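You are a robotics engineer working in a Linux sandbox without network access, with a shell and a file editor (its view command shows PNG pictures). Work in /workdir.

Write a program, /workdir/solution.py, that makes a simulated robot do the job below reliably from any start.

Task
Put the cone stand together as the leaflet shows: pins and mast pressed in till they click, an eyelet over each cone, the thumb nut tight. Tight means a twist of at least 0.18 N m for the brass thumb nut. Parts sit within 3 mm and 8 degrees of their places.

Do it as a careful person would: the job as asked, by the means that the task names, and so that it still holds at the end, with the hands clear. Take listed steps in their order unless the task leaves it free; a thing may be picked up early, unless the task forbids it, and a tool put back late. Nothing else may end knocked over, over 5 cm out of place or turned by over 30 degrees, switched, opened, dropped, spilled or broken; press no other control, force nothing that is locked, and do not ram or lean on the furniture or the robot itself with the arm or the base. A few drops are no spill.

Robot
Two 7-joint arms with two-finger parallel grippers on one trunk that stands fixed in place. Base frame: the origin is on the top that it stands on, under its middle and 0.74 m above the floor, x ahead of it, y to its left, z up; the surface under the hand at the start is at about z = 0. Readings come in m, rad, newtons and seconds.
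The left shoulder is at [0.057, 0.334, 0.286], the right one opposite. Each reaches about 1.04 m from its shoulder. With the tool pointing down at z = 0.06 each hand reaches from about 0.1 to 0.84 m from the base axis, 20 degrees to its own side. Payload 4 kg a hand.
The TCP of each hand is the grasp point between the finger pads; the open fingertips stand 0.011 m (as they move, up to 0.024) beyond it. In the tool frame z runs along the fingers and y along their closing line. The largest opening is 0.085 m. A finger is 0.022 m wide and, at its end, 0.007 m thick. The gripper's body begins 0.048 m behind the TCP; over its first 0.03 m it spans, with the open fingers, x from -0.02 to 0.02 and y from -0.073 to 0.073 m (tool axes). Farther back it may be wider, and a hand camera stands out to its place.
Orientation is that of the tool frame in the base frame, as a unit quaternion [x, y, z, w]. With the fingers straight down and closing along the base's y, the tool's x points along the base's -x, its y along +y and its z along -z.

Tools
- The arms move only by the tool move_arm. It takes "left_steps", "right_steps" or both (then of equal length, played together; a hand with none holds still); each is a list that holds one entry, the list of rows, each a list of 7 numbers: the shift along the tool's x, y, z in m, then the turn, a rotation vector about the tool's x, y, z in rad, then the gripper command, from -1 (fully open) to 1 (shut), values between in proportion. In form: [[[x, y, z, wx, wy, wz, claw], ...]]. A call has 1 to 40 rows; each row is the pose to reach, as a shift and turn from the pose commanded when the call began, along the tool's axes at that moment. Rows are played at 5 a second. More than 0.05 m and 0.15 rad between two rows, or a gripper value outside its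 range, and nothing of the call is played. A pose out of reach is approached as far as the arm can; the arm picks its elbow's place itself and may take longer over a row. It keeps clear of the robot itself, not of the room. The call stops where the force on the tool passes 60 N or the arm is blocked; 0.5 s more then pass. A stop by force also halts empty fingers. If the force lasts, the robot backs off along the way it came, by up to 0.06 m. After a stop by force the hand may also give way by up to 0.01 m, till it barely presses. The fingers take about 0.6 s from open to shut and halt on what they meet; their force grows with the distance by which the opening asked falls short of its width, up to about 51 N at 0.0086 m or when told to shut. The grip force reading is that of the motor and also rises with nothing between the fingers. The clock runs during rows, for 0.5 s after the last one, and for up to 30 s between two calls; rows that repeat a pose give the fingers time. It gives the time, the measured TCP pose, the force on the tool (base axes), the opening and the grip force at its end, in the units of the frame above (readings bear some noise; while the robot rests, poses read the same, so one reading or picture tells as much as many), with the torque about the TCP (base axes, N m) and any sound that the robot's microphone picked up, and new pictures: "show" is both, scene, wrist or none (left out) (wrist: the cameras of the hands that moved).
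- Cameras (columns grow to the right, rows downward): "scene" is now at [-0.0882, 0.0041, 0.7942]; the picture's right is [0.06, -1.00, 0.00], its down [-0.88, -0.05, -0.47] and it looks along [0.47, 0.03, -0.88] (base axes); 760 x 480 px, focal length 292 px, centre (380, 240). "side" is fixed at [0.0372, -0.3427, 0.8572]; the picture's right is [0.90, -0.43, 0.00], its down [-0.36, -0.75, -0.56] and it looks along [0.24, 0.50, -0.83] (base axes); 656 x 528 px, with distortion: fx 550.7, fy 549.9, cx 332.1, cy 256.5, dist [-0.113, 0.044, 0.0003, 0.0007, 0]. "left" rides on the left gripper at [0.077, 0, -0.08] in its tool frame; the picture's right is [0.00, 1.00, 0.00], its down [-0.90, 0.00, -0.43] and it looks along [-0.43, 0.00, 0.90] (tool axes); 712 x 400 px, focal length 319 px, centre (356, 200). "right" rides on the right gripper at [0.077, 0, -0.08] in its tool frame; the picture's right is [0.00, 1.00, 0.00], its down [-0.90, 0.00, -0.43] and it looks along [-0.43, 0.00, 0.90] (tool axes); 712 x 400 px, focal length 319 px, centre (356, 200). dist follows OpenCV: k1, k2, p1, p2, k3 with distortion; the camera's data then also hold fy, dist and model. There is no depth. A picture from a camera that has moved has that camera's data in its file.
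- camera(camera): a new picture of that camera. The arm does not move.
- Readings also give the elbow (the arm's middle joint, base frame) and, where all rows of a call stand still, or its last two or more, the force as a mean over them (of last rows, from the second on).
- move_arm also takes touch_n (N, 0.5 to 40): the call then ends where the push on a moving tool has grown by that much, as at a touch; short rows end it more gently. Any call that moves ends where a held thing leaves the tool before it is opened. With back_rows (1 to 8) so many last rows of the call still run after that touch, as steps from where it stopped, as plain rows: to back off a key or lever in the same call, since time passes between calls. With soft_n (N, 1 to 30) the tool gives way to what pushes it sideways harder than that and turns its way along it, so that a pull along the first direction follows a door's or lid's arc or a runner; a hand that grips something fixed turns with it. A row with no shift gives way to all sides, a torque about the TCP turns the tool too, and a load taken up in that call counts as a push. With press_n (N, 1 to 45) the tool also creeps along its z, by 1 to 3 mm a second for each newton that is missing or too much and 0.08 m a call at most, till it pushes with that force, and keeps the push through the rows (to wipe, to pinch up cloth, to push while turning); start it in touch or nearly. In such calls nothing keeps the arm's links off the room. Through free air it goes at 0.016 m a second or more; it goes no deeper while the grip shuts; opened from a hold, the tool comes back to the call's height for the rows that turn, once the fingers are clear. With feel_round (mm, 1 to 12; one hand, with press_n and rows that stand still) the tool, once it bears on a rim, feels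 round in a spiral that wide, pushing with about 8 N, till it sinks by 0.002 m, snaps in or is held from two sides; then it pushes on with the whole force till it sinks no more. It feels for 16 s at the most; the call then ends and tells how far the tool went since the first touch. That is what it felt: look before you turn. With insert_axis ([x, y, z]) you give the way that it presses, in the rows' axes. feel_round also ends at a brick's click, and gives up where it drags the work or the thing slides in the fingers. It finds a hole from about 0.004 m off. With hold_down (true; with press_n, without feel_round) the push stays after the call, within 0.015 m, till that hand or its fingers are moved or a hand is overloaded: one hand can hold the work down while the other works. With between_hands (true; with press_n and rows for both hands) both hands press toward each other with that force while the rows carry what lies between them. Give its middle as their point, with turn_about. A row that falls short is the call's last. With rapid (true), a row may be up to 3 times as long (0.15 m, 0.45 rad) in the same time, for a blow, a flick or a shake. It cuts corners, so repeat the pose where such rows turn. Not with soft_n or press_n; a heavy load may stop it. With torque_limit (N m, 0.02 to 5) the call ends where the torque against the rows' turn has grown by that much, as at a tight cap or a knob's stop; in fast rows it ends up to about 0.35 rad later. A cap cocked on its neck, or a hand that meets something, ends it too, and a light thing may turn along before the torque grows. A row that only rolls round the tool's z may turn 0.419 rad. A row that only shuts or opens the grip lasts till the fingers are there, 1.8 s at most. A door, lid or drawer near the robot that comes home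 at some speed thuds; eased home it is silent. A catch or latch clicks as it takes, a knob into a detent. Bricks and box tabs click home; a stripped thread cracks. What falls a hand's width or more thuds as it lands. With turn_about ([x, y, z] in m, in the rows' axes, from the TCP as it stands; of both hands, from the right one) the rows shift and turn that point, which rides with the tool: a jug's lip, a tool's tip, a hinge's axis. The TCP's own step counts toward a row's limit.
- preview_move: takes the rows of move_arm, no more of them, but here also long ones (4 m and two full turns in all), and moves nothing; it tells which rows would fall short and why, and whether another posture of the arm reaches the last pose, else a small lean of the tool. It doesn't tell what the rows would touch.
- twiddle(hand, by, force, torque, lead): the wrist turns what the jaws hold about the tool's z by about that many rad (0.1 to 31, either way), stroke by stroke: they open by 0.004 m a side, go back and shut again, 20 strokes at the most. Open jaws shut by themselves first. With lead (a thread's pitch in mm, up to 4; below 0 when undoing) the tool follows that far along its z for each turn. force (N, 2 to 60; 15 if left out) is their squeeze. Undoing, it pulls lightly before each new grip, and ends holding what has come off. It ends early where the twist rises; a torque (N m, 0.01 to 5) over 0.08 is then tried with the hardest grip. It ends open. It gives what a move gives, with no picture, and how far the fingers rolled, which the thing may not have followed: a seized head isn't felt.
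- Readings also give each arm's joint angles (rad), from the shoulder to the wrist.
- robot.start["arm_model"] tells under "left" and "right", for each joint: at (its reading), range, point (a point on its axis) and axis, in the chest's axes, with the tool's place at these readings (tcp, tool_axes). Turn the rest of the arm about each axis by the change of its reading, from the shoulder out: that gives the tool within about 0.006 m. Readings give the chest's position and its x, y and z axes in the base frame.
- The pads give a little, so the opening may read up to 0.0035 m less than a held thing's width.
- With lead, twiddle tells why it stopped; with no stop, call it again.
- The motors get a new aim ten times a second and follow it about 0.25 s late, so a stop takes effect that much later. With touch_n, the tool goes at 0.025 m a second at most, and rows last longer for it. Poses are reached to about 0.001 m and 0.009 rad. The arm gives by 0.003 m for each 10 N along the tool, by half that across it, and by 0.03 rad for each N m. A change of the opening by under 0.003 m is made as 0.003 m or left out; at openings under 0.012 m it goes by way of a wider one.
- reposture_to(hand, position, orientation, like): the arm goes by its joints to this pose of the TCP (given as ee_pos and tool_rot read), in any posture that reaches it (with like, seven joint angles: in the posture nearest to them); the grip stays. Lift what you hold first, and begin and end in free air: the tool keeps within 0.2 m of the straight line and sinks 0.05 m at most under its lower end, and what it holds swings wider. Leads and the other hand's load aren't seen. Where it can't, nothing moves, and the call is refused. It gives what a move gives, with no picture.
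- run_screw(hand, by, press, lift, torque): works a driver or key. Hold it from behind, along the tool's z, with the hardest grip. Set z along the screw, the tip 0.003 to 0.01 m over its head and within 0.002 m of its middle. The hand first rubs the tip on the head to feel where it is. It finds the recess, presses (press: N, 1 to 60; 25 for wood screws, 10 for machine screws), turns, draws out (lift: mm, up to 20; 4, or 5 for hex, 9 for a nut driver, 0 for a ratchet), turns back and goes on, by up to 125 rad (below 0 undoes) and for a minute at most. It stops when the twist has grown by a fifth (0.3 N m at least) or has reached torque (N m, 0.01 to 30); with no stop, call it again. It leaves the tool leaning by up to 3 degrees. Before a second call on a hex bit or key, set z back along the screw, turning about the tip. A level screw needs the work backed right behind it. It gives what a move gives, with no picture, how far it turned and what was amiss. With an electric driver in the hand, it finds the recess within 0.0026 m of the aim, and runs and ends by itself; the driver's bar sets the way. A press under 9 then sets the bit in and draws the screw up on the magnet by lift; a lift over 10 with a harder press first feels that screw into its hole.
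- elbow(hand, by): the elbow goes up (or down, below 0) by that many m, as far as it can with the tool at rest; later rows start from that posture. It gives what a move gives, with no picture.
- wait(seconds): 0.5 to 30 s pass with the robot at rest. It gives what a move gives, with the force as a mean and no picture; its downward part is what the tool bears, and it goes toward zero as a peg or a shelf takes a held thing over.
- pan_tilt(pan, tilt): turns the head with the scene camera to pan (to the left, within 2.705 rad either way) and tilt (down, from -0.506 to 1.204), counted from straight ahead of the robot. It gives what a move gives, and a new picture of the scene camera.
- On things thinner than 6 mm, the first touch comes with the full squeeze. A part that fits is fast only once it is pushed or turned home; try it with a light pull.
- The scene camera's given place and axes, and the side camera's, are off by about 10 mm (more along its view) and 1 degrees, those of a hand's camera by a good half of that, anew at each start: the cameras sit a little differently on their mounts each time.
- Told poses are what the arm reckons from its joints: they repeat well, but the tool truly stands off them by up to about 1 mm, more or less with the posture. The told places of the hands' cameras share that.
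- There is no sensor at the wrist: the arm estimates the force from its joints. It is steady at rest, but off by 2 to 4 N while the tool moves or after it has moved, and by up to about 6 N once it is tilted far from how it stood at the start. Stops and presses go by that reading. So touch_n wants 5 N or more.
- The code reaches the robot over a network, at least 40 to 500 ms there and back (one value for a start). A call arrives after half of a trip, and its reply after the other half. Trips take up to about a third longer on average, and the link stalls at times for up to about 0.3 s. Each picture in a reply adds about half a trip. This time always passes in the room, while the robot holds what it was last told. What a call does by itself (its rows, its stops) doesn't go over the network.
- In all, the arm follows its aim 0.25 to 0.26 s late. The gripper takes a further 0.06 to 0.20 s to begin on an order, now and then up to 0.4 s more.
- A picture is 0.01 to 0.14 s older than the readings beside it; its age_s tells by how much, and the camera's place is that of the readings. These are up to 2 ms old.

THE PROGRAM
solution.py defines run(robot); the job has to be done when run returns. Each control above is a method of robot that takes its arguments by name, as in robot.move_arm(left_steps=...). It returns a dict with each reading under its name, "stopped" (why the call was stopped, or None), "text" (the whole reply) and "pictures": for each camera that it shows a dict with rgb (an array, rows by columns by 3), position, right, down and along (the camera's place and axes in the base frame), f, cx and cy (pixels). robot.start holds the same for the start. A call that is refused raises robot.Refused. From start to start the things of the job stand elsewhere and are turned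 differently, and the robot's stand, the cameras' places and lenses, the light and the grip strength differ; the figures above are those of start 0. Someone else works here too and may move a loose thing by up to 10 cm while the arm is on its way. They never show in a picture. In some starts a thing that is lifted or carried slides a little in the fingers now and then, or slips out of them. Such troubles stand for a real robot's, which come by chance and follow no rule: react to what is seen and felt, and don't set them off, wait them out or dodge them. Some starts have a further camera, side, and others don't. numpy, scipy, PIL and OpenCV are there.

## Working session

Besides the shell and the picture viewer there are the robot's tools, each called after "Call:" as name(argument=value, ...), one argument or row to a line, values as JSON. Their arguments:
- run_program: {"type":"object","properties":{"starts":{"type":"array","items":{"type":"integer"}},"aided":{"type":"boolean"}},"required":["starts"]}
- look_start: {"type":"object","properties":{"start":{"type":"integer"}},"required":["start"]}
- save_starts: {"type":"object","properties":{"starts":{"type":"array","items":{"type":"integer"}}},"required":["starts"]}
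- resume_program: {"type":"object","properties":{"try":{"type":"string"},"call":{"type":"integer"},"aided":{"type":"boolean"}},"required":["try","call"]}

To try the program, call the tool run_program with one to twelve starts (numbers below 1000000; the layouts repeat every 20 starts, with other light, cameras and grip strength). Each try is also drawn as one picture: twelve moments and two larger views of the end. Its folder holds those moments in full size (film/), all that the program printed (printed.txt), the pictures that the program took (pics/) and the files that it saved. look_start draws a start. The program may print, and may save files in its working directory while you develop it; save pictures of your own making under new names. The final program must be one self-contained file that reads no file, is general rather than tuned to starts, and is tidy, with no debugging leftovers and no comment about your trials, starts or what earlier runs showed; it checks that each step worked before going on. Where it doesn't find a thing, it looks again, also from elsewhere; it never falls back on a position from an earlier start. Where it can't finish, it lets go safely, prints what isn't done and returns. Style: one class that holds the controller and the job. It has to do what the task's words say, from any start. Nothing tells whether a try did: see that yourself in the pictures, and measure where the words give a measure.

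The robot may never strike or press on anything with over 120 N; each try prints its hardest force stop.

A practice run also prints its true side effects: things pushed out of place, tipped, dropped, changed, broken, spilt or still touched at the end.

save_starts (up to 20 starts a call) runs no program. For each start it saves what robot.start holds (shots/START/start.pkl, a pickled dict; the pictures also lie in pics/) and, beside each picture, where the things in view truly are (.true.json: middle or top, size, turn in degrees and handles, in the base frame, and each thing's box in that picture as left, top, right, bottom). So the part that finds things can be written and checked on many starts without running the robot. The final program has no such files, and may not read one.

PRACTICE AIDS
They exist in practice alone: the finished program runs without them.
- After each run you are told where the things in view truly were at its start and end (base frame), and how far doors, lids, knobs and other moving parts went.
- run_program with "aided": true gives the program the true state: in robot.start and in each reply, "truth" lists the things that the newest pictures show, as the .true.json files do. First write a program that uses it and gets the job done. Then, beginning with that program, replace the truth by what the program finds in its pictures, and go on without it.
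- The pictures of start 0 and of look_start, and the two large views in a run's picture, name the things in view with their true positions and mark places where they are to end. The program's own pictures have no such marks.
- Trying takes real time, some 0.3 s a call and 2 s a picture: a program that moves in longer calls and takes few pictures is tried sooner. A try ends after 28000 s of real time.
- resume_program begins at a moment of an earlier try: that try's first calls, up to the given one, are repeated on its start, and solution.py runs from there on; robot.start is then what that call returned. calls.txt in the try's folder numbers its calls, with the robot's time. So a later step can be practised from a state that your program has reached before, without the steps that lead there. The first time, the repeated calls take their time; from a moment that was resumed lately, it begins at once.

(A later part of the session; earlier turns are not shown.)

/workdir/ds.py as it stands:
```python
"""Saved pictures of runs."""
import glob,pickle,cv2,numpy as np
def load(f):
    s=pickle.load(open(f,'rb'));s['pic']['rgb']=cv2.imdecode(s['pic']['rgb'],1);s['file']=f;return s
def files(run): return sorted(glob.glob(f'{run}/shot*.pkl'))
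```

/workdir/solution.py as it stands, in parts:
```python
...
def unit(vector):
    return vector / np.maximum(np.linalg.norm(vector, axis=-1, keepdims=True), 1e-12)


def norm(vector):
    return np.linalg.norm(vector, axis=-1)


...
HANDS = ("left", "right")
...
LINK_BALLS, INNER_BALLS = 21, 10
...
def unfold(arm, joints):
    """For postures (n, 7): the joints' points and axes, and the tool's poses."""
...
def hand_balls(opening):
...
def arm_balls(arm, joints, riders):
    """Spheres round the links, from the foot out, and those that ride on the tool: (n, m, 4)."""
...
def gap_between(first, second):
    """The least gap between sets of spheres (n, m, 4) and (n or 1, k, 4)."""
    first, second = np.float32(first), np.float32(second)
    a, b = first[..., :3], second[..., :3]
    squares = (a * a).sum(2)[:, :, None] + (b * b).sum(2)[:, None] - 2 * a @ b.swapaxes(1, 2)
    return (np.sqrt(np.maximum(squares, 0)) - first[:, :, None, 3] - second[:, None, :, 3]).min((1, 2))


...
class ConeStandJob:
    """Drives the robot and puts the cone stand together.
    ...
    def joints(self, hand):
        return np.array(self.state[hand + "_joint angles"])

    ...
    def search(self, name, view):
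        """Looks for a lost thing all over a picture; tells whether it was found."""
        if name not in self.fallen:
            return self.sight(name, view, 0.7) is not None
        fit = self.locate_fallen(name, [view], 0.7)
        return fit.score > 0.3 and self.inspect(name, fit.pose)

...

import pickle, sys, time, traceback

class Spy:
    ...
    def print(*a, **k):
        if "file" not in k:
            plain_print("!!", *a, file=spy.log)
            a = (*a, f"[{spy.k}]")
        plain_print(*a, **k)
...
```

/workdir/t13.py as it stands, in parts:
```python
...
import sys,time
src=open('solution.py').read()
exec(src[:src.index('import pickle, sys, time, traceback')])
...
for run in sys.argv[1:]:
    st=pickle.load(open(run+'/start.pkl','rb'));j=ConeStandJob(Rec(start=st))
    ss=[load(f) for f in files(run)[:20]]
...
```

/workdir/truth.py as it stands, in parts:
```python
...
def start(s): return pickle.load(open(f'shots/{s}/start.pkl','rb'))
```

View /workdir/runs/014_start5/film.png

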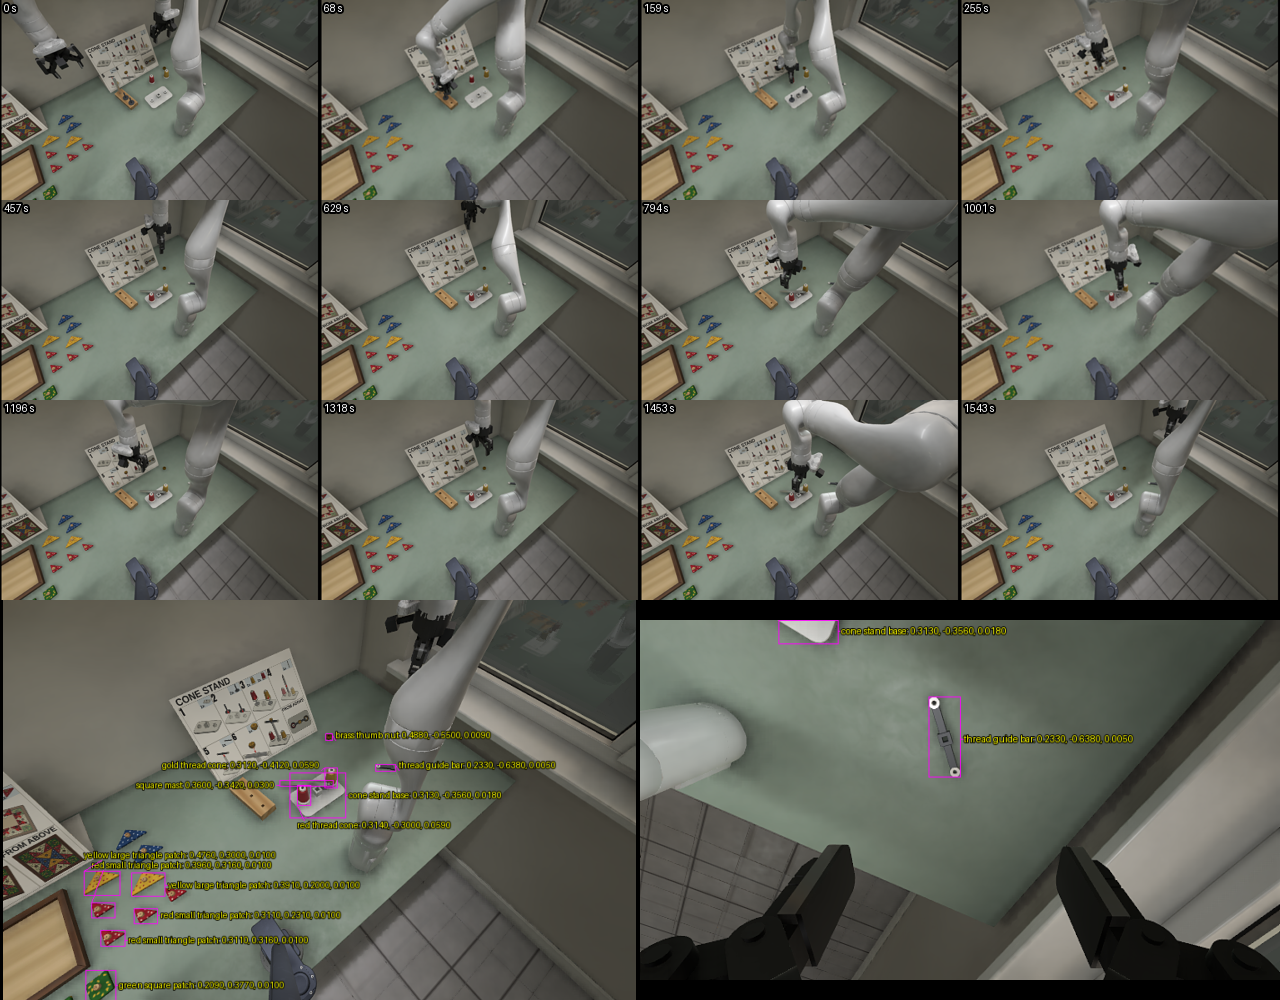

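```bash
cd /workdir && sed -n '/^12[0-9] /,/^16[0-9] /p' runs/014_start5/log.txt | cut -c1-260 | head -60; grep "## locate_fallen" runs/014_start5/log.txt | awk '{print}' | head -70; cat a1.py
```

```text
120 t 243 cpu 0.1 take/pick/close_in/reach move_arm r  [0.4808, -0.1658, 0.2309] w 0.034 F [-0.8, -0.1, -0.4]  
121 cpu 0.0 shot 32 right take/pick/close_in/look
122 t 244 cpu 0.1 take/pick/close_in/reach move_arm r  [0.4809, -0.1658, 0.2313] w 0.034 F [-0.9, -0.1, -0.3]  
123 t 249 cpu 0.0 take/pick/lower move_arm r {'touch_n': 10} [0.4811, -0.1651, 0.1585] w 0.034 F [-1.3, -1.3, -0.1]  
124 t 250 cpu 0.0 take/pick/set_fingers move_arm r  [0.4808, -0.1651, 0.1587] w 0.0118 F [-1.5, -1.2, 0.3]  
125 t 252 cpu 0.0 take/lift_out/rise move_arm r  [0.4808, -0.1648, 0.2141] w 0.0118 F [-0.1, -0.3, -1.3]  
126 t 254 cpu 0.2 line_up/travel/reach move_arm r  [0.4802, -0.1647, 0.2443] w 0.0118 F [0.2, -1.1, -1.3]  
127 t 256 cpu 0.0 line_up/travel/take_posture reposture_to r  [0.3951, -0.2975, 0.2817] w 0.0 F [0.8, -0.5, -0.3] dq 0.23 q [0.1, 0.1, 0.0, 1.8, -0.0, 1.2, 1.5] heard: thud | stopped (right hand): the held thing left the tool; the commanded pose is now the mea
!! Mast: the mast slipped out of the fingers.
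128 t 257 cpu 0.0 recover/rise move_arm r  [0.3966, -0.2962, 0.3209] w 0.0 F [-1.5, -0.6, -1.6]  
129 t 261 cpu 0.0 recover wait r  [0.3966, -0.2962, 0.321] w 0.0 F [-1.5, -0.7, -1.5]  
130 t 262 cpu 0.4 find/lookouts/views_round/travel/take_posture reposture_to r  [0.3952, -0.2466, 0.2794] w 0.0 F [-0.5, -1.1, -0.8] dq 0.02 q [0.2, 0.1, -0.0, 1.8, 0.0, 1.2, 1.3] 
131 t 264 cpu 0.0 find/lookouts/views_round/travel/set_fingers move_arm r  [0.3952, -0.2469, 0.2795] w 0.0847 F [-0.6, -1.2, -0.7]  
132 cpu 0.0 shot 33 right find/lookouts/views_round/look
## locate_fallen mast views 1 score 0.27 at [372, -309, 93] lean 0/76 err [12.1, 32.7, 63.1]
133 t 273 cpu 2.1 find/lookouts/views_round/travel/take_posture reposture_to r  [0.4386, -0.3214, 0.28] w 0.0847 F [-0.9, -0.4, -0.2] dq 0.04 q [0.1, 0.2, 0.0, 1.7, -0.0, 1.2, -0.5] 
134 cpu 0.0 shot 34 right find/lookouts/views_round/look
## locate_fallen mast views 1 score 0.37 at [363, -344, 37] lean 70/76 err [2.9, -1.9, 7.4]
135 t 276 cpu 2.0 search/inspect/views_round/travel/take_posture reposture_to r  [0.4056, -0.3687, 0.2999] w 0.0847 F [-0.2, -1.1, -0.7] dq 0.09 q [-0.0, 0.1, 0.1, 1.8, -0.0, 1.3, -0.4] 
136 cpu 0.0 shot 35 right find/search/inspect/views_round/look
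137 t 283 cpu 0.4 search/inspect/views_round/travel/take_posture reposture_to r  [0.3631, -0.2938, 0.28] w 0.0847 F [0.1, -0.5, -0.4] dq 0.13 q [-0.0, 0.0, -0.1, 1.9, 0.0, 1.2, 1.4] 
138 cpu 0.0 shot 36 right find/search/inspect/views_round/look
139 t 295 cpu 0.4 search/inspect/views_round/travel/take_posture reposture_to r  [0.3201, -0.369, 0.2797] w 0.0847 F [0.7, 0.5, 0.1] dq 0.03 q [-0.2, -0.1, -0.0, 2.0, 0.0, 1.2, -2.5] 
140 cpu 0.0 shot 37 right find/search/inspect/views_round/look
## locate_fallen mast views 3 score 0.30 at [361, -345, 32] lean 75/76 err [1.2, -3.2, 2.3]
141 cpu 5.7 shot 38 scene find/lookouts/look
## locate_fallen mast views 1 score 0.47 at [338, -351, 37] lean 70/76 err [-22.4, -8.6, 7.4]
142 t 308 cpu 3.6 search/inspect/views_round/travel/take_posture reposture_to r  [0.3126, -0.3942, 0.2999] w 0.0847 F [-0.6, -0.5, -1.5] dq 0.06 q [-0.2, -0.1, 0.1, 2.0, 0.0, 1.3, -1.8] 
143 cpu 0.0 shot 39 right find/search/inspect/views_round/look
144 t 314 cpu 0.4 search/inspect/views_round/travel/take_posture reposture_to r  [0.3875, -0.351, 0.2798] w 0.0847 F [-0.3, -1.6, -0.5] dq 0.02 q [-0.1, 0.1, -0.0, 1.9, 0.0, 1.2, 0.1] 
145 cpu 0.0 shot 40 right find/search/inspect/views_round/look
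146 t 322 cpu 0.4 search/inspect/views_round/travel/take_posture reposture_to r  [0.3127, -0.3076, 0.2799] w 0.0847 F [0.0, -1.4, -0.7] dq 0.10 q [-0.0, -0.1, -0.1, 2.0, -0.0, 1.2, 2.0] 
147 cpu 0.0 shot 41 right find/search/inspect/views_round/look
## locate_fallen mast views 3 score 0.16 at [348, -352, 37] lean 70/76 err [-11.6, -10.0, 7.4]
148 t 329 cpu 6.4 find/lookouts/views_round/travel/take_posture reposture_to r  [0.3842, -0.2625, 0.2799] w 0.0847 F [0.3, -1.5, -0.6] dq 0.01 q [0.2, 0.1, -0.0, 1.9, 0.0, 1.2, 1.9] 
149 cpu 0.0 shot 42 right find/lookouts/views_round/look
## locate_fallen mast views 1 score 0.23 at [541, -195, 93] lean 0/76 err [181.4, 147.0, 63.1]
150 cpu 2.4 shot 43 scene find/lookouts/look
## locate_fallen mast views 1 score 0.38 at [332, -385, 44] lean 110/76 err [-27.7, -42.9, 14.4]
151 t 337 cpu 3.6 search/inspect/views_round/travel/take_posture reposture_to r  [0.307, -0.3418, 0.2996] w 0.0847 F [-0.7, -0.4, 0.2] dq 0.01 q [-0.0, -0.1, 0.0, 2.0, -0.0, 1.3, 2.1] 
152 cpu 0.0 shot 44 right find/search/inspect/views_round/look
153 t 344 cpu 0.3 search/inspect/views_round/travel/take_posture reposture_to r  [0.3822, -0.3849, 0.2801] w 0.0847 F [-1.1, -1.3, -1.0] dq 0.05 q [-0.1, 0.1, 0.1, 1.9, -0.0, 1.2, 0.2] 
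154 cpu 0.0 shot 45 right find/search/inspect/views_round/look
155 t 351 cpu 0.3 search/inspect/views_round/travel/take_posture reposture_to r  [0.3072, -0.4283, 0.2801] w 0.0847 F [-0.1, -1.2, -0.7] dq 0.01 q [-0.4, -0.1, -0.0, 2.0, -0.0, 1.2, -1.7] 
156 cpu 0.0 shot 46 right find/search/inspect/views_round/look
## locate_fallen mast views 3 score 0.14 at [353, -384, 93] lean 0/76 err [-7.3, -41.6, 63.1]
157 t 361 cpu 5.9 find/lookouts/views_round/travel/take_posture reposture_to r  [0.2721, -0.329, 0.28] w 0.0847 F [-0.8, -1.2, -0.2] dq 0.02 q [-0.0, -0.2, -0.0, 2.1, -0.0, 1.2, -0.5] 
158 cpu 0.0 shot 47 right find/lookouts/views_round/look
## locate_fallen mast views 1 score 0.28 at [387, -329, 93] lean 0/76 err [27.4, 13.1, 63.1]
159 cpu 1.6 shot 48 scene find/lookouts/look
## locate_fallen mast views 1 score 0.47 at [726, -534, 93] lean 0/76 err [366.0, -191.6, 63.1]
160 t 373 cpu 3.1 search/inspect/views_round/travel/take_posture reposture_to r  [0.6063, -0.534, 0.2993] w 0.0847 F [0.1, -0.9, -0.4] dq 0.06 q [-0.3, 0.7, 0.1, 0.9, -0.0, 1.6, -2.8] 
## locate_fallen mast views 1 score 0.27 at [372, -309, 93] lean 0/76 err [12.1, 32.7, 63.1]
## locate_fallen mast views 1 score 0.37 at [363, -344, 37] lean 70/76 err [2.9, -1.9, 7.4]
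## locate_fallen mast views 3 score 0.30 at [361, -345, 32] lean 75/76 err [1.2, -3.2, 2.3]
## locate_fallen mast views 1 score 0.47 at [338, -351, 37] lean 70/76 err [-22.4, -8.6, 7.4]
## locate_fallen mast views 3 score 0.16 at [348, -352, 37] lean 70/76 err [-11.6, -10.0, 7.4]
## locate_fallen mast views 1 score 0.23 at [541, -195, 93] lean 0/76 err [181.4, 147.0, 63.1]
## locate_fallen mast views 1 score 0.38 at [332, -385, 44] lean 110/76 err [-27.7, -42.9, 14.4]
## locate_fallen mast views 3 score 0.14 at [353, -384, 93] lean 0/76 err [-7.3, -41.6, 63.1]
## locate_fallen mast views 1 score 0.28 at [387, -329, 93] lean 0/76 err [27.4, 13.1, 63.1]
## locate_fallen mast views 1 score 0.47 at [726, -534, 93] lean 0/76 err [366.0, -191.6, 63.1]
## locate_fallen mast views 3 score 0.37 at [643, -535, 93] lean 0/76 err [282.9, -193.2, 63.1]
## locate_fallen mast views 1 score 0.48 at [358, -328, 47] lean 70/76 err [-2.3, 14.1, 17.4]
## locate_fallen mast views 3 score 0.17 at [433, -323, 93] lean 0/76 err [73.3, 19.2, 63.1]
## locate_fallen mast views 1 score 0.39 at [303, -265, 34] lean 110/76 err [-57.2, 77.2, 4.4]
## locate_fallen mast views 3 score 0.16 at [262, -355, 17] lean 98/76 err [-97.6, -13.5, -13.3]
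## locate_fallen mast views 1 score 0.25 at [264, -338, 6] lean 90/76 err [-95.7, 3.8, -24.0]
## locate_fallen mast views 1 score 0.40 at [337, -268, 29] lean 82/76 err [-23.4, 74.4, -1.2]
## locate_fallen mast views 3 score 0.18 at [362, -323, 56] lean 118/76 err [2.2, 18.7, 26.4]
## locate_fallen mast views 1 score 0.35 at [338, -416, 34] lean 110/76 err [-22.0, -74.1, 4.4]
## locate_fallen mast views 3 score 0.16 at [344, -434, 6] lean 90/76 err [-15.7, -91.8, -24.0]
## locate_fallen mast views 1 score 0.51 at [533, -263, 93] lean 0/76 err [173.0, 79.4, 63.1]
## locate_fallen mast views 3 score 0.25 at [545, -289, 27] lean 106/76 err [185.2, 53.0, -3.3]
## locate_fallen mast views 1 score 0.22 at [300, -375, 29] lean 82/76 err [-59.8, -33.5, -1.2]
## locate_fallen mast views 1 score 0.34 at [347, -373, 6] lean 90/76 err [-12.7, -30.8, -24.0]
## locate_fallen mast views 3 score 0.17 at [354, -281, 6] lean 90/76 err [-5.9, 61.4, -24.0]
## locate_fallen mast views 1 score 0.10 at [465, 78, 93] lean 0/76 err [104.9, 420.4, 63.1]
## locate_fallen mast views 1 score 0.57 at [527, -176, 93] lean 0/76 err [167.2, 165.5, 63.1]
## locate_fallen mast views 3 score 0.19 at [546, -196, 17] lean 98/76 err [186.2, 146.1, -13.3]
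## locate_fallen mast views 1 score 0.38 at [684, -533, 6] lean 90/76 err [324.4, -191.1, -24.0]
## locate_fallen mast views 3 score 0.20 at [648, -532, 93] lean 0/76 err [288.1, -190.4, 63.1]
## locate_fallen mast views 1 score 0.33 at [347, -299, 27] lean 98/76 err [-12.8, 42.5, -3.3]
## locate_fallen mast views 3 score 0.20 at [353, -280, 17] lean 98/76 err [-7.3, 61.9, -13.3]
## locate_fallen mast views 1 score 0.48 at [387, -291, 37] lean 70/76 err [26.8, 51.5, 7.4]
## locate_fallen mast views 3 score 0.20 at [355, -281, 6] lean 90/76 err [-4.8, 61.0, -24.0]
## locate_fallen mast views 1 score 0.32 at [319, -330, 27] lean 98/76 err [-40.7, 11.8, -3.3]
## locate_fallen mast views 3 score 0.18 at [354, -283, 6] lean 90/76 err [-6.1, 58.8, -24.0]
## locate_fallen mast views 1 score 0.13 at [298, -506, 93] lean 0/76 err [-62.0, -163.8, 63.1]
## locate_fallen mast views 1 score 0.27 at [276, -362, 29] lean 82/76 err [-83.9, -20.2, -1.2]
## locate_fallen mast views 1 score 0.26 at [276, -343, 27] lean 98/76 err [-83.9, -1.3, -3.3]
## locate_fallen mast views 1 score 0.45 at [331, -349, 47] lean 70/76 err [-28.8, -7.1, 17.4]
## locate_fallen mast views 3 score 0.17 at [264, -358, 7] lean 89/76 err [-95.7, -15.9, -23.4]
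## locate_fallen mast views 1 score 0.29 at [634, -564, 6] lean 90/76 err [274.3, -221.5, -24.0]
## locate_fallen mast views 1 score 0.51 at [533, -263, 93] lean 0/76 err [172.9, 79.0, 63.1]
## locate_fallen mast views 3 score 0.26 at [547, -295, 16] lean 93/76 err [186.6, 46.6, -13.9]
## locate_fallen mast views 1 score 0.23 at [365, -275, 27] lean 98/76 err [5.1, 67.4, -3.3]
## locate_fallen mast views 1 score 0.43 at [346, -345, 17] lean 98/76 err [-14.3, -2.8, -13.3]
## locate_fallen mast views 3 score 0.18 at [403, -327, 93] lean 0/76 err [42.9, 15.0, 63.1]
## locate_fallen mast views 1 score 0.44 at [357, -340, 37] lean 70/76 err [-2.8, 1.8, 7.4]
## locate_fallen mast views 3 score 0.22 at [361, -341, 37] lean 70/76 err [1.1, 1.0, 7.4]
## locate_fallen mast views 1 score 0.36 at [725, -534, 93] lean 0/76 err [364.6, -191.7, 63.1]
## locate_fallen mast views 3 score 0.32 at [640, -535, 93] lean 0/76 err [279.6, -193.5, 63.1]
## locate_fallen mast views 1 score 0.25 at [273, -340, 27] lean 98/76 err [-86.8, 1.7, -3.3]
## locate_fallen mast views 1 score 0.39 at [331, -385, 44] lean 110/76 err [-29.5, -43.3, 14.4]
## locate_fallen mast views 3 score 0.17 at [352, -367, 17] lean 98/76 err [-7.9, -25.1, -13.3]
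## locate_fallen mast views 1 score 0.22 at [539, 284, 19] lean 82/76 err [178.6, 626.1, -11.2]
## locate_fallen mast views 1 score 0.47 at [343, -275, 37] lean 70/76 err [-17.4, 67.1, 7.4]
## locate_fallen mast views 3 score 0.21 at [375, -341, 9] lean 93/76 err [15.5, 0.6, -21.3]
## locate_fallen mast views 1 score 0.22 at [301, -375, 29] lean 82/76 err [-59.2, -33.5, -1.2]
## locate_fallen mast views 1 score 0.48 at [532, -179, 93] lean 0/76 err [172.4, 162.7, 63.1]
## locate_fallen mast views 3 score 0.26 at [549, -213, 6] lean 90/76 err [189.3, 128.7, -24.0]
## locate_fallen mast views 1 score 0.39 at [271, -262, 34] lean 110/76 err [-89.0, 80.1, 4.4]
## locate_fallen mast views 3 score 0.19 at [264, -349, 6] lean 90/76 err [-96.4, -7.4, -24.0]
## locate_fallen mast views 1 score 0.55 at [498, -170, 125] lean 0/76 err [137.5, 172.2, 95.1]
## locate_fallen mast views 3 score 0.30 at [550, -198, 6] lean 90/76 err [190.4, 144.4, -24.0]
## locate_fallen mast views 1 score 0.24 at [354, -440, 16] lean 90/76 err [-5.6, -98.2, -14.0]
## locate_fallen mast views 1 score 0.37 at [323, -274, 27] lean 98/76 err [-37.4, 68.3, -3.3]
## locate_fallen mast views 3 score 0.21 at [371, -288, 115] lean 0/76 err [11.4, 53.5, 85.1]
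## locate_fallen mast views 1 score 0.27 at [337, -297, 37] lean 70/76 err [-23.2, 44.8, 7.4]
## locate_fallen mast views 1 score 0.46 at [530, -202, 93] lean 0/76 err [170.4, 139.5, 63.1]
## locate_fallen mast views 3 score 0.25 at [548, -212, 5] lean 91/76 err [188.4, 130.1, -25.0]
import sys
from ds import *
from dev.u import grid
run=sys.argv[1]; ns=[int(a) for a in sys.argv[2:]]
ims=[]
for n in ns:
    s=load(f'{run}/shot{n:03d}.pkl'); ims.append(s['pic']['rgb'])
    print(n,s['camera'],s['tag'],s['call'])
grid(ims,2)
```

```bash
cd /workdir && sed -n '/^19[5-9] /,$p' runs/014_start4/log.txt | grep -vE "set_fingers|/reach move" | cut -c1-290 | head -130
```

```text
195 cpu 0.0 shot 41 left take/pick/close_in/look
197 cpu 0.0 shot 42 left take/pick/close_in/look
199 t 427 cpu 0.0 take/pick/lower move_arm l {'touch_n': 10} [0.2563, 0.1622, 0.0298] w 0.0508 F [-0.8, -1.8, 0.2]  
201 t 430 cpu 0.0 take/lift_out/rise move_arm l  [0.2561, 0.1616, 0.0854] w 0.0 F [0.4, 0.8, -2.0]  stopped in row 7 (left hand): the held thing left the tool; the commanded pose is now the measured one
!! Thumb nut: the thumb nut slipped out of the fingers.
202 t 432 cpu 0.0 recover/rise move_arm l  [0.257, 0.1619, 0.1501] w 0.0 F [-1.0, -0.7, -1.2]  
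203 t 436 cpu 0.0 recover wait l  [0.2569, 0.1619, 0.1499] w 0.0 F [-0.9, -0.5, -1.2]  
205 t 441 cpu 0.0 find/lookouts/views_round/travel/take_posture reposture_to l  [0.2566, 0.2121, 0.2805] w 0.0 F [2.1, -1.2, -1.4] dq 0.01 q [0.5, -0.2, -0.0, 2.1, -0.0, 1.2, -2.1] 
207 cpu 0.0 shot 43 left find/lookouts/views_round/look
## locate_fallen thumb nut views 1 score 0.69 at [218, 147, 11] lean 53/180 err [-2.2, 0.8, 1.8]
208 t 446 cpu 0.9 search/inspect/views_round/travel/take_posture reposture_to l  [0.217, 0.1966, 0.1799] w 0.0848 F [0.2, -1.8, 0.4] dq 0.12 q [0.6, -0.0, -0.1, 2.4, -0.0, 0.8, -2.3] 
209 cpu 0.0 shot 44 left find/search/inspect/views_round/look
210 t 458 cpu 0.5 search/inspect/views_round/travel/take_posture reposture_to l  [0.1745, 0.1219, 0.1897] w 0.0848 F [0.2, 0.2, -2.0] dq 0.29 q [0.8, 0.0, -0.3, 2.3, 0.0, 0.8, 1.5] 
212 cpu 0.0 shot 45 left find/search/inspect/views_round/look
214 t 468 cpu 0.0 search/inspect/views_round/travel/take_posture reposture_to l  [0.261, 0.1221, 0.2401] w 0.0848 F [-1.2, 0.0, -0.5] dq 0.21 q [0.6, 0.0, -0.2, 2.1, 0.0, 1.0, -0.3] 
216 cpu 0.0 shot 46 left find/search/inspect/views_round/look
## locate_fallen thumb nut views 3 score 0.63 at [219, 145, 9] lean 180/180 err [-0.9, -1.0, -0.3]
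## fitting_grasp ('thumb nut',) none
## turning_grasp ('thumb nut',) right cost 31.7 tool lean 54 cam 0.8 slant 126 tcp [-13.0, 0.0, -6.0]
218 t 478 cpu 0.0 take/pick/make_room/travel/take_posture reposture_to l  [0.3603, 0.3506, 0.3401] w 0.0848 F [-0.2, -2.1, 0.3] dq 0.22 q [0.1, -0.0, 0.2, 1.8, 0.0, 1.4, -1.0] 
220 t 485 cpu 0.0 take/pick/calibrate/travel/take_posture reposture_to r  [0.367, -0.1801, 0.4176] w 0.0852 F [0.4, 0.0, -0.5] dq 0.02 q [0.2, 0.1, -0.2, 1.4, -0.1, 1.6, -2.4] 
221 t 488 cpu 0.0 take/pick/calibrate/travel/take_posture reposture_to r  [0.3269, 0.1034, 0.2493] w 0.0852 F [1.1, 1.5, -1.1] dq 0.02 q [1.0, 0.5, -0.0, 1.3, 0.0, 1.3, -2.4] 
222 cpu 0.0 shot 47 right take/pick/calibrate/look
223 t 494 cpu 0.6 take/pick/calibrate/travel/take_posture reposture_to r  [0.3244, 0.0732, 0.2507] w 0.0852 F [1.1, 0.3, 1.7] dq 0.02 q [1.0, 0.5, -0.0, 1.4, 0.0, 1.2, -1.0] 
224 cpu 0.0 shot 48 right take/pick/calibrate/look
225 t 500 cpu 0.5 take/pick/calibrate/travel/take_posture reposture_to r  [0.2869, 0.0943, 0.25] w 0.0852 F [1.4, 1.2, -1.0] dq 0.05 q [1.0, 0.5, -0.0, 1.5, 0.0, 1.2, 0.6] 
226 cpu 0.0 shot 49 right take/pick/calibrate/look
227 t 507 cpu 1.9 take/pick/calibrate/travel/take_posture reposture_to r  [0.3332, 0.0815, 0.2499] w 0.0852 F [-0.1, 0.7, 0.3] dq 0.04 q [1.0, 0.5, 0.0, 1.4, -0.0, 1.2, 2.2] 
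228 cpu 0.0 shot 50 right take/pick/calibrate/look
229 t 512 cpu 2.6 lookouts/views_round/make_room/travel/take_posture reposture_to r  [0.3591, -0.2103, 0.3399] w 0.0852 F [-0.7, 1.9, -0.1] dq 0.05 q [0.4, 0.0, 0.0, 1.7, 0.0, 1.4, 1.7] 
230 t 514 cpu 0.2 find/lookouts/views_round/travel/take_posture reposture_to l  [0.3756, 0.1262, 0.2799] w 0.0848 F [-0.5, -0.1, -0.2] dq 0.02 q [0.6, 0.2, -0.0, 1.7, 0.0, 1.2, -1.1] 
231 cpu 0.0 shot 51 left calibrate/find/lookouts/views_round/look
232 t 519 cpu 1.9 pick/calibrate/make_room/travel/take_posture reposture_to l  [0.3601, 0.4702, 0.3401] w 0.0848 F [-0.7, -1.1, 0.4] dq 0.17 q [-0.3, 0.0, 0.2, 1.7, -0.0, 1.4, -0.6] 
233 t 522 cpu 0.2 take/pick/calibrate/travel/take_posture reposture_to r  [0.307, 0.104, 0.2502] w 0.0852 F [-0.1, 1.9, -0.8] dq 0.05 q [1.0, 0.5, -0.0, 1.4, 0.0, 1.3, 2.1] 
234 cpu 0.0 shot 52 right take/pick/calibrate/look
235 t 527 cpu 0.6 take/pick/calibrate/travel/take_posture reposture_to r  [0.353, 0.1316, 0.2503] w 0.0852 F [-0.1, -1.0, 0.2] dq 0.01 q [1.0, 0.6, -0.0, 1.2, 0.0, 1.3, 0.7] 
236 cpu 0.0 shot 53 right take/pick/calibrate/look
237 t 533 cpu 0.7 take/pick/calibrate/travel/take_posture reposture_to r  [0.3386, 0.1457, 0.2496] w 0.0852 F [0.5, 2.0, 0.3] dq 0.01 q [1.0, 0.6, 0.0, 1.2, -0.0, 1.3, -0.7] 
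238 cpu 0.0 shot 54 right take/pick/calibrate/look
239 t 539 cpu 0.6 take/pick/calibrate/travel/take_posture reposture_to r  [0.3539, 0.0835, 0.2498] w 0.0852 F [-0.1, 0.9, 0.5] dq 0.01 q [1.0, 0.5, 0.0, 1.4, -0.0, 1.3, -2.3] 
240 cpu 0.0 shot 55 right take/pick/calibrate/look
## fitting_grasp ('thumb nut',) none
## turning_grasp ('thumb nut',) right cost 29.5 tool lean 54 cam 0.8 slant 126 tcp [-13.0, 0.0, -6.0]
243 t 550 cpu 0.0 take/pick/close_in/travel/take_posture reposture_to r  [0.2054, 0.1392, 0.2832] w 0.0388 F [1.0, 0.2, 1.2] dq 0.05 q [1.3, 0.7, -0.7, 1.6, 1.2, 1.7, -2.4] 
245 cpu 0.0 shot 56 right take/pick/close_in/look
247 cpu 0.0 shot 57 right take/pick/close_in/look
248 t 557 cpu 0.2 take/pick/lower move_arm r {'touch_n': 10} [0.2053, 0.1393, 0.0238] w 0.0388 F [1.9, -0.1, -1.2]  
250 t 560 cpu 0.0 take/lift_out/rise move_arm r  [0.2049, 0.139, 0.0788] w 0.0248 F [1.5, 1.7, 0.9]  
## choose_set_down ('right', 'thumb nut') right cost 5.6 tool lean 36 cam -0.6 rest 90
252 t 570 cpu 0.0 take/set_aside/travel/take_posture reposture_to r  [-0.0517, 0.1459, 0.2586] w 0.0248 F [0.0, -0.9, -1.4] dq 0.01 q [1.4, 0.5, -0.0, 1.6, -0.7, 1.3, -1.2] 
254 cpu 0.0 shot 58 right take/set_aside/look
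## measure_load thumb nut True slant 139.1 at [-58, 146, 55] lean 103/90 err [8.8, -0.3, 1.1]
## choose_set_down ('right', 'thumb nut') right cost 5.7 tool lean 34 cam -0.6 rest 105
256 t 576 cpu 0.0 take/set_aside/travel/take_posture reposture_to r  [-0.0601, 0.1456, 0.0976] w 0.0248 F [1.2, -0.2, -1.9] dq 0.03 q [1.4, 0.7, -0.0, 1.7, -0.8, 0.9, -0.9] 
258 cpu 0.0 shot 59 right take/set_aside/look
## measure_load thumb nut True slant 140.7 at [-64, 146, 55] lean 107/92 err [12.5, 0.8, 3.0]
## choose_set_down ('right', 'thumb nut') right cost 5.9 tool lean 36 cam -0.6 rest 105
260 t 580 cpu 0.0 take/set_aside/travel/take_posture reposture_to r  [-0.0634, 0.1454, 0.0972] w 0.0248 F [0.0, -0.7, -1.7] dq 0.04 q [1.4, 0.7, -0.0, 1.7, -0.8, 0.9, -0.9] 
262 cpu 0.0 shot 60 right take/set_aside/look
## measure_load thumb nut True slant 140.7 at [-67, 146, 53] lean 105/87 err [12.2, 0.1, 2.2]
264 t 584 cpu 0.0 take/set_aside/lower move_arm r {'touch_n': 10} [-0.0629, 0.1457, 0.0282] w 0.0248 F [0.9, 1.3, -0.8]  
266 t 588 cpu 0.0 take/set_aside/let_go/rise move_arm r  [-0.0631, 0.1456, 0.0775] w 0.0388 F [2.0, 2.2, -1.9]  
267 t 590 cpu 0.0 take/set_aside wait r  [-0.0631, 0.1455, 0.0773] w 0.0388 F [2.0, 2.2, -1.9]  
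269 t 595 cpu 0.0 set_aside/inspect/views_round/travel/take_posture reposture_to r  [-0.0167, 0.1466, 0.1802] w 0.0388 F [-0.4, 1.7, -0.4] dq 0.00 q [1.7, 0.5, -0.0, 1.6, -0.0, 1.0, -1.7] 
271 cpu 0.0 shot 61 right take/set_aside/inspect/views_round/look
272 t 603 cpu 1.1 set_aside/inspect/views_round/travel/take_posture reposture_to r  [0.1065, 0.0603, 0.2439] w 0.0852 F [-0.4, -0.1, -2.3] dq 0.01 q [1.2, 0.3, -0.4, 1.7, 0.3, 1.2, -0.1] 
273 t 605 cpu 0.0 set_aside/inspect/views_round/travel/take_posture reposture_to r  [-0.0919, 0.189, 0.2297] w 0.0852 F [0.7, -0.8, -0.3] dq 0.02 q [1.5, 0.7, -0.8, 1.2, 0.5, 1.4, -0.1] 
275 cpu 0.0 shot 62 right take/set_aside/inspect/views_round/look
276 t 614 cpu 1.0 set_aside/inspect/views_round/travel/take_posture reposture_to r  [-0.0912, 0.1031, 0.16] w 0.0852 F [-0.6, 1.2, -1.7] dq 0.01 q [1.2, 0.9, -1.2, 1.7, 0.8, 1.2, 1.6] 
278 cpu 0.0 shot 63 right take/set_aside/inspect/views_round/look
## locate_fallen thumb nut views 3 score 0.80 at [-79, 147, 13] lean 90/90 err [0.1, 0.3, -0.4]
## fitting_grasp ('thumb nut',) none
## turning_grasp ('thumb nut',) right cost 10.2 tool lean 54 cam 0.8 slant 36 tcp [-14.0, 0.0, 25.0]
!! Thumb nut: the right hand has no free way.
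280 t 621 cpu 0.8 recover/rise move_arm r  [-0.0911, 0.1023, 0.1696] w 0.0396 F [0.2, 1.5, -1.5]  
281 t 625 cpu 0.0 recover wait r  [-0.0911, 0.1022, 0.1693] w 0.0396 F [0.2, 1.5, -1.5]  
## fitting_grasp ('thumb nut',) none
## turning_grasp ('thumb nut',) left cost 11.4 tool lean 54 cam 0.8 slant 36 tcp [-14.0, 0.0, 25.0]
282 t 630 cpu 2.1 take/pick/make_room/travel/take_posture reposture_to r  [0.3599, -0.2102, 0.44] w 0.0396 F [0.8, 0.4, -1.1] dq 0.05 q [0.3, 0.0, -0.1, 1.4, 0.0, 1.7, 0.7] 
285 t 644 cpu 0.1 take/pick/close_in/travel/take_posture reposture_to l  [-0.095, 0.1474, 0.1465] w 0.0393 F [-1.6, -0.5, -0.8] dq 0.02 q [-2.9, 1.1, 1.2, 1.9, -0.2, 1.4, -2.0] 
286 cpu 0.0 shot 64 left take/pick/close_in/look
288 cpu 0.0 shot 65 left take/pick/close_in/look
289 t 649 cpu 0.1 take/pick/lower move_arm l {'touch_n': 10} [-0.0946, 0.1474, 0.0262] w 0.0393 F [0.3, 1.9, -0.6]  
291 t 652 cpu 0.0 take/lift_out/rise move_arm l  [-0.0945, 0.1474, 0.081] w 0.0252 F [0.3, 0.2, -3.9]  
## choose_set_down ('left', 'thumb nut') left cost 4.2 tool lean 36 cam -0.6 rest 0
293 reposture_to REFUSED it found no way there; nothing moved {'hand': 'left', 'position': [0.32563598157140655, 0.397680029931263, 0.1273382518108636], 'like': [-0.9111352894900886, 0.4112686850370615, 0.0, 2.354679952719188, -0.822653643667052, 0.8276396653526641, -0.47768987100880844], 
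294 t 655 cpu 0.0 take/set_aside/travel/take_posture reposture_to l  [-0.0943, 0.1476, 0.1406] w 0.0252 F [0.7, -0.2, -1.1] dq 0.00 q [-2.9, 1.1, 1.2, 1.9, -0.3, 1.4, -2.0] 
!! Thumb nut: the left arm didn't get through.
295 cpu 0.0 shot 66 left recover/look
## measure_load thumb nut True slant 35.6 at [-79, 147, 128] lean 90/90 err [0.1, 0.2, 0.5]
296 t 657 cpu 0.2 recover/lift_out/rise move_arm l  [-0.094, 0.1477, 0.1956] w 0.0252 F [-0.8, -0.1, -1.8]  
## choose_set_down ('left', 'thumb nut') left cost 4.3 tool lean 36 cam -0.6 rest 0
297 reposture_to REFUSED it found no way there; nothing moved {'hand': 'left', 'position': [0.33222276827508496, 0.3990141742878992, 0.09701120964371587], 'like': [-0.7467824724629928, 0.5960620886000796, 0.0, 2.112068438995969, -0.551132879800277, 0.9607838318478414, -0.382765443194482], 
298 t 659 cpu 0.5 recover/set_aside/travel/take_posture reposture_to l  [-0.0941, 0.1484, 0.1956] w 0.0252 F [-0.6, -0.4, -1.8] dq 0.02 q [-2.8, 1.0, 1.3, 1.9, -0.2, 1.5, -2.0] 
!! Thumb nut: the left arm didn't get through.
299 cpu 0.0 shot 67 left recover/look
## measure_load thumb nut True slant 35.6 at [-79, 148, 183] lean 90/90 err [0.3, -0.0, 0.8]
300 t 661 cpu 0.2 recover/lift_out/rise move_arm l  [-0.0943, 0.1485, 0.2501] w 0.0252 F [0.9, 0.2, -0.3]  
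## choose_set_down ('left', 'thumb nut') left cost 4.3 tool lean 36 cam -0.6 rest 0
301 reposture_to REFUSED it found no way there; nothing moved {'hand': 'left', 'position': [0.3386392607585007, 0.39720101368977595, 0.09703364482334247], 'like': [-0.5504100535670489, 0.6740637368447868, 0.0, 1.9044930050804165, -0.3142584368909409, 1.1424178635469096, -0.2800346841435077
302 t 662 cpu 0.5 recover/set_aside/travel/take_posture reposture_to l  [-0.0943, 0.1485, 0.25] w 0.0252 F [0.9, 0.2, -0.3] dq 0.00 q [-2.8, 1.0, 1.4, 1.8, -0.1, 1.6, -1.9] 
!! Thumb nut: the left arm didn't get through.
303 cpu 0.0 shot 68 left recover/look
## measure_load thumb nut True slant 35.6 at [-79, 148, 237] lean 90/90 err [0.4, 0.0, 0.3]
304 t 665 cpu 0.2 recover/lift_out/rise move_arm l  [-0.0943, 0.1487, 0.3048] w 0.0252 F [0.0, 0.7, -2.6]  
## choose_set_down ('left', 'thumb nut') left cost 4.3 tool lean 36 cam -0.6 rest 0
305 reposture_to REFUSED it found no way there; nothing moved {'hand': 'left', 'position': [0.3433223946024241, 0.3926365288974992, 0.06729193369810624], 'like': [-0.34089482801918125, 0.782080723303709, 0.0, 1.7938984023185194, -0.11996913297161083, 1.1813912263032194, -0.1012137591403661
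306 t 666 cpu 0.5 recover/set_aside/travel/take_posture reposture_to l  [-0.0942, 0.1487, 0.3047] w 0.0252 F [0.0, 0.8, -2.6] dq 0.00 q [-2.8, 0.9, 1.5, 1.8, 0.0, 1.7, -1.9] 
!! Thumb nut: the left arm didn't get through.
307 cpu 0.0 shot 69 left recover/look
## measure_load thumb nut True slant 35.7 at [-79, 148, 292] lean 90/90 err [0.2, -0.9, 1.3]
308 t 668 cpu 0.2 recover/lift_out/rise move_arm l  [-0.0942, 0.1487, 0.3599] w 0.0252 F [-0.4, 0.4, -2.3]  
## choose_set_down ('left', 'thumb nut') left cost 4.3 tool lean 36 cam -0.6 rest 0
309 reposture_to REFUSED it found no way there; nothing moved {'hand': 'left', 'position': [0.3449427028248417, 0.38643961726913806, 0.06703477611892003], 'like': [-0.127310858392236, 0.7879164845834472, 0.0, 1.7795256622482505, 0.073718107099495, 1.194029191163625, 0.07941379428168327], '
310 t 670 cpu 0.4 recover/set_aside/travel/take_posture reposture_to l  [-0.0942, 0.1487, 0.3598] w 0.0252 F [-0.4, 0.5, -2.4] dq 0.00 q [-2.7, 0.8, 1.5, 1.7, 0.1, 1.8, -1.9] 
!! Thumb nut: the left arm didn't get through.
311 cpu 0.0 shot 70 left recover/look
## measure_load thumb nut True slant 35.7 at [-79, 148, 347] lean 90/90 err [0.1, -0.9, 1.4]
312 t 672 cpu 0.2 recover/lift_out/rise move_arm l  [-0.0939, 0.1492, 0.4148] w 0.0252 F [0.2, 0.0, -2.5]  
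## choose_set_down ('left', 'thumb nut') left cost 4.4 tool lean 36 cam -0.6 rest 0
313 reposture_to REFUSED it found no way there; nothing moved {'hand': 'left', 'position': [0.4099642748118322, 0.440223559805203, 0.06691656006781828], 'like': [-0.8040441611585378, 0.6764623497504809, 0.0, 2.118809274507048, -0.9275962936973219, 0.7800257095898786, -0.47140757732492355],
314 t 673 cpu 0.4 recover/set_aside/travel/take_posture reposture_to l  [-0.094, 0.1493, 0.4146] w 0.0252 F [0.2, -0.1, -2.5] dq 0.00 q [-2.7, 0.7, 1.6, 1.5, 0.2, 1.9, -1.8] 
!! Thumb nut: the left arm didn't get through.
!! Giving up: the thumb nut couldn't be fitted.
315 cpu 0.0 shot 71 left withdraw/recover/look
## measure_load thumb nut True slant 35.7 at [-78, 149, 402] lean 90/90 err [-0.5, -0.3, 1.1]
316 t 675 cpu 0.2 withdraw/recover/lift_out/rise move_arm l  [-0.094, 0.1497, 0.4699] w 0.0252 F [-0.2, 0.7, -2.7]  
## choose_set_down ('left', 'thumb nut') left cost 4.4 tool lean 36 cam -0.6 rest 0
317 reposture_to REFUSED it found no way there; nothing moved {'hand': 'left', 'position': [0.41610774607140605, 0.4422625430948049, 0.06715594584575685], 'like': [-0.6945905474311527, 0.7758590588151062, 0.0, 1.8141117478782016, -0.5498920422711593, 1.0492049136106427, -0.4745043831887967
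318 t 676 cpu 0.4 withdraw/recover/set_aside/travel/take_posture reposture_to l  [-0.0941, 0.1498, 0.4698] w 0.0252 F [-0.1, 0.7, -2.7] dq 0.00 q [-2.7, 0.7, 1.6, 1.4, 0.3, 2.0, -1.7] 
```

```bash
cd /workdir && grep -h REFUSED runs/01[34]_*/log.txt | wc -l; cat > t14.py <<'EOF'
"""what do refused joint ways look like?"""
import sys,re,glob,ast
src=open('solution.py').read()
exec(src[:src.index('import pickle, sys, time, traceback')])
import pickle
np.set_printoptions(precision=2,suppress=True,linewidth=200)
for run in sorted(glob.glob('runs/01[2345]_*')):
    st=pickle.load(open(run+'/start.pkl','rb'));j=ConeStandJob(Rec(start=st))
    L=open(run+'/log.txt').read().splitlines()
    last={h:j.joints(h) for h in HANDS}
    for i,l in enumerate(L):
        m=re.search(r'reposture_to (l|r) .* q (\[[^]]*\])',l)
        if 'REFUSED' in l:
            kw=ast.literal_eval(l[l.index('{'):]);h=kw['hand']
            m2=re.search(r'reposture_to (l|r) .* q (\[[^]]*\])',L[i+1])
            a=np.array(eval(m2[2]));b=np.array(kw['like']);ok='REFUSED'
        elif m:
            h='left' if m[1]=='l' else 'right';a=last[h];b=np.array(eval(m[2]));last[h]=b;ok='ok'
        else: continue
        w=np.linspace(a,b,30);T=unfold(j.arms[h],w)[2][:,:3,3]
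        d=unit(T[-1]-T[0]);s=np.clip((T-T[0])@d,0,norm(T[-1]-T[0]));dev=norm(T-T[0]-s[:,None]*d).max();sink=min(T[0,2],T[-1,2])-T[:,2].min()
        sp=arm_balls(j.arms[h],w,hand_balls(.03));g=gap_between(sp[:,LINK_BALLS:],sp[:,:INNER_BALLS])
        if ok!='ok' or dev>.15 or sink>.035 or g.min()<.03: print(run[5:],l.split()[0],ok,h,f'dev {dev:.2f} sink {sink:.3f} self {g.min():.3f} {g[0]:.3f}',a,b)
EOF
python3 t14.py
```

```text
14
012_start0 135 ok left dev 0.18 sink 0.000 self 0.166 0.166 [-1.09 -0.07  0.04  1.82  0.    1.4   2.17] [ 0.97  0.2  -0.09  1.83  0.02  1.11  2.07]
012_start14 73 ok right dev 0.11 sink 0.000 self 0.013 0.129 [ 0.55  0.03 -0.11  2.35 -0.5   0.78  1.79] [ 2.43 -0.61 -0.02  2.09 -0.02  1.66  0.17]
012_start14 78 ok right dev 0.03 sink 0.000 self 0.013 0.013 [ 2.43 -0.61 -0.02  2.09 -0.02  1.66  0.17] [ 1.44 -0.31 -0.03  1.89 -0.02  1.56  0.89]Traceback (most recent call last):
  File "/workdir/t14.py", line 16, in <module>
    a=np.array(eval(m2[2]));b=np.array(kw['like']);ok='REFUSED'
                    ~~^^^
TypeError: 'NoneType' object is not subscriptable
```

```bash
cd /workdir && python3 a1.py runs/014_start5 35 36 37 34
```

```text
35 right find/search/inspect/views_round/look 136
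36 right find/search/inspect/views_round/look 138
37 right find/search/inspect/views_round/look 140
34 right find/lookouts/views_round/look 134
```

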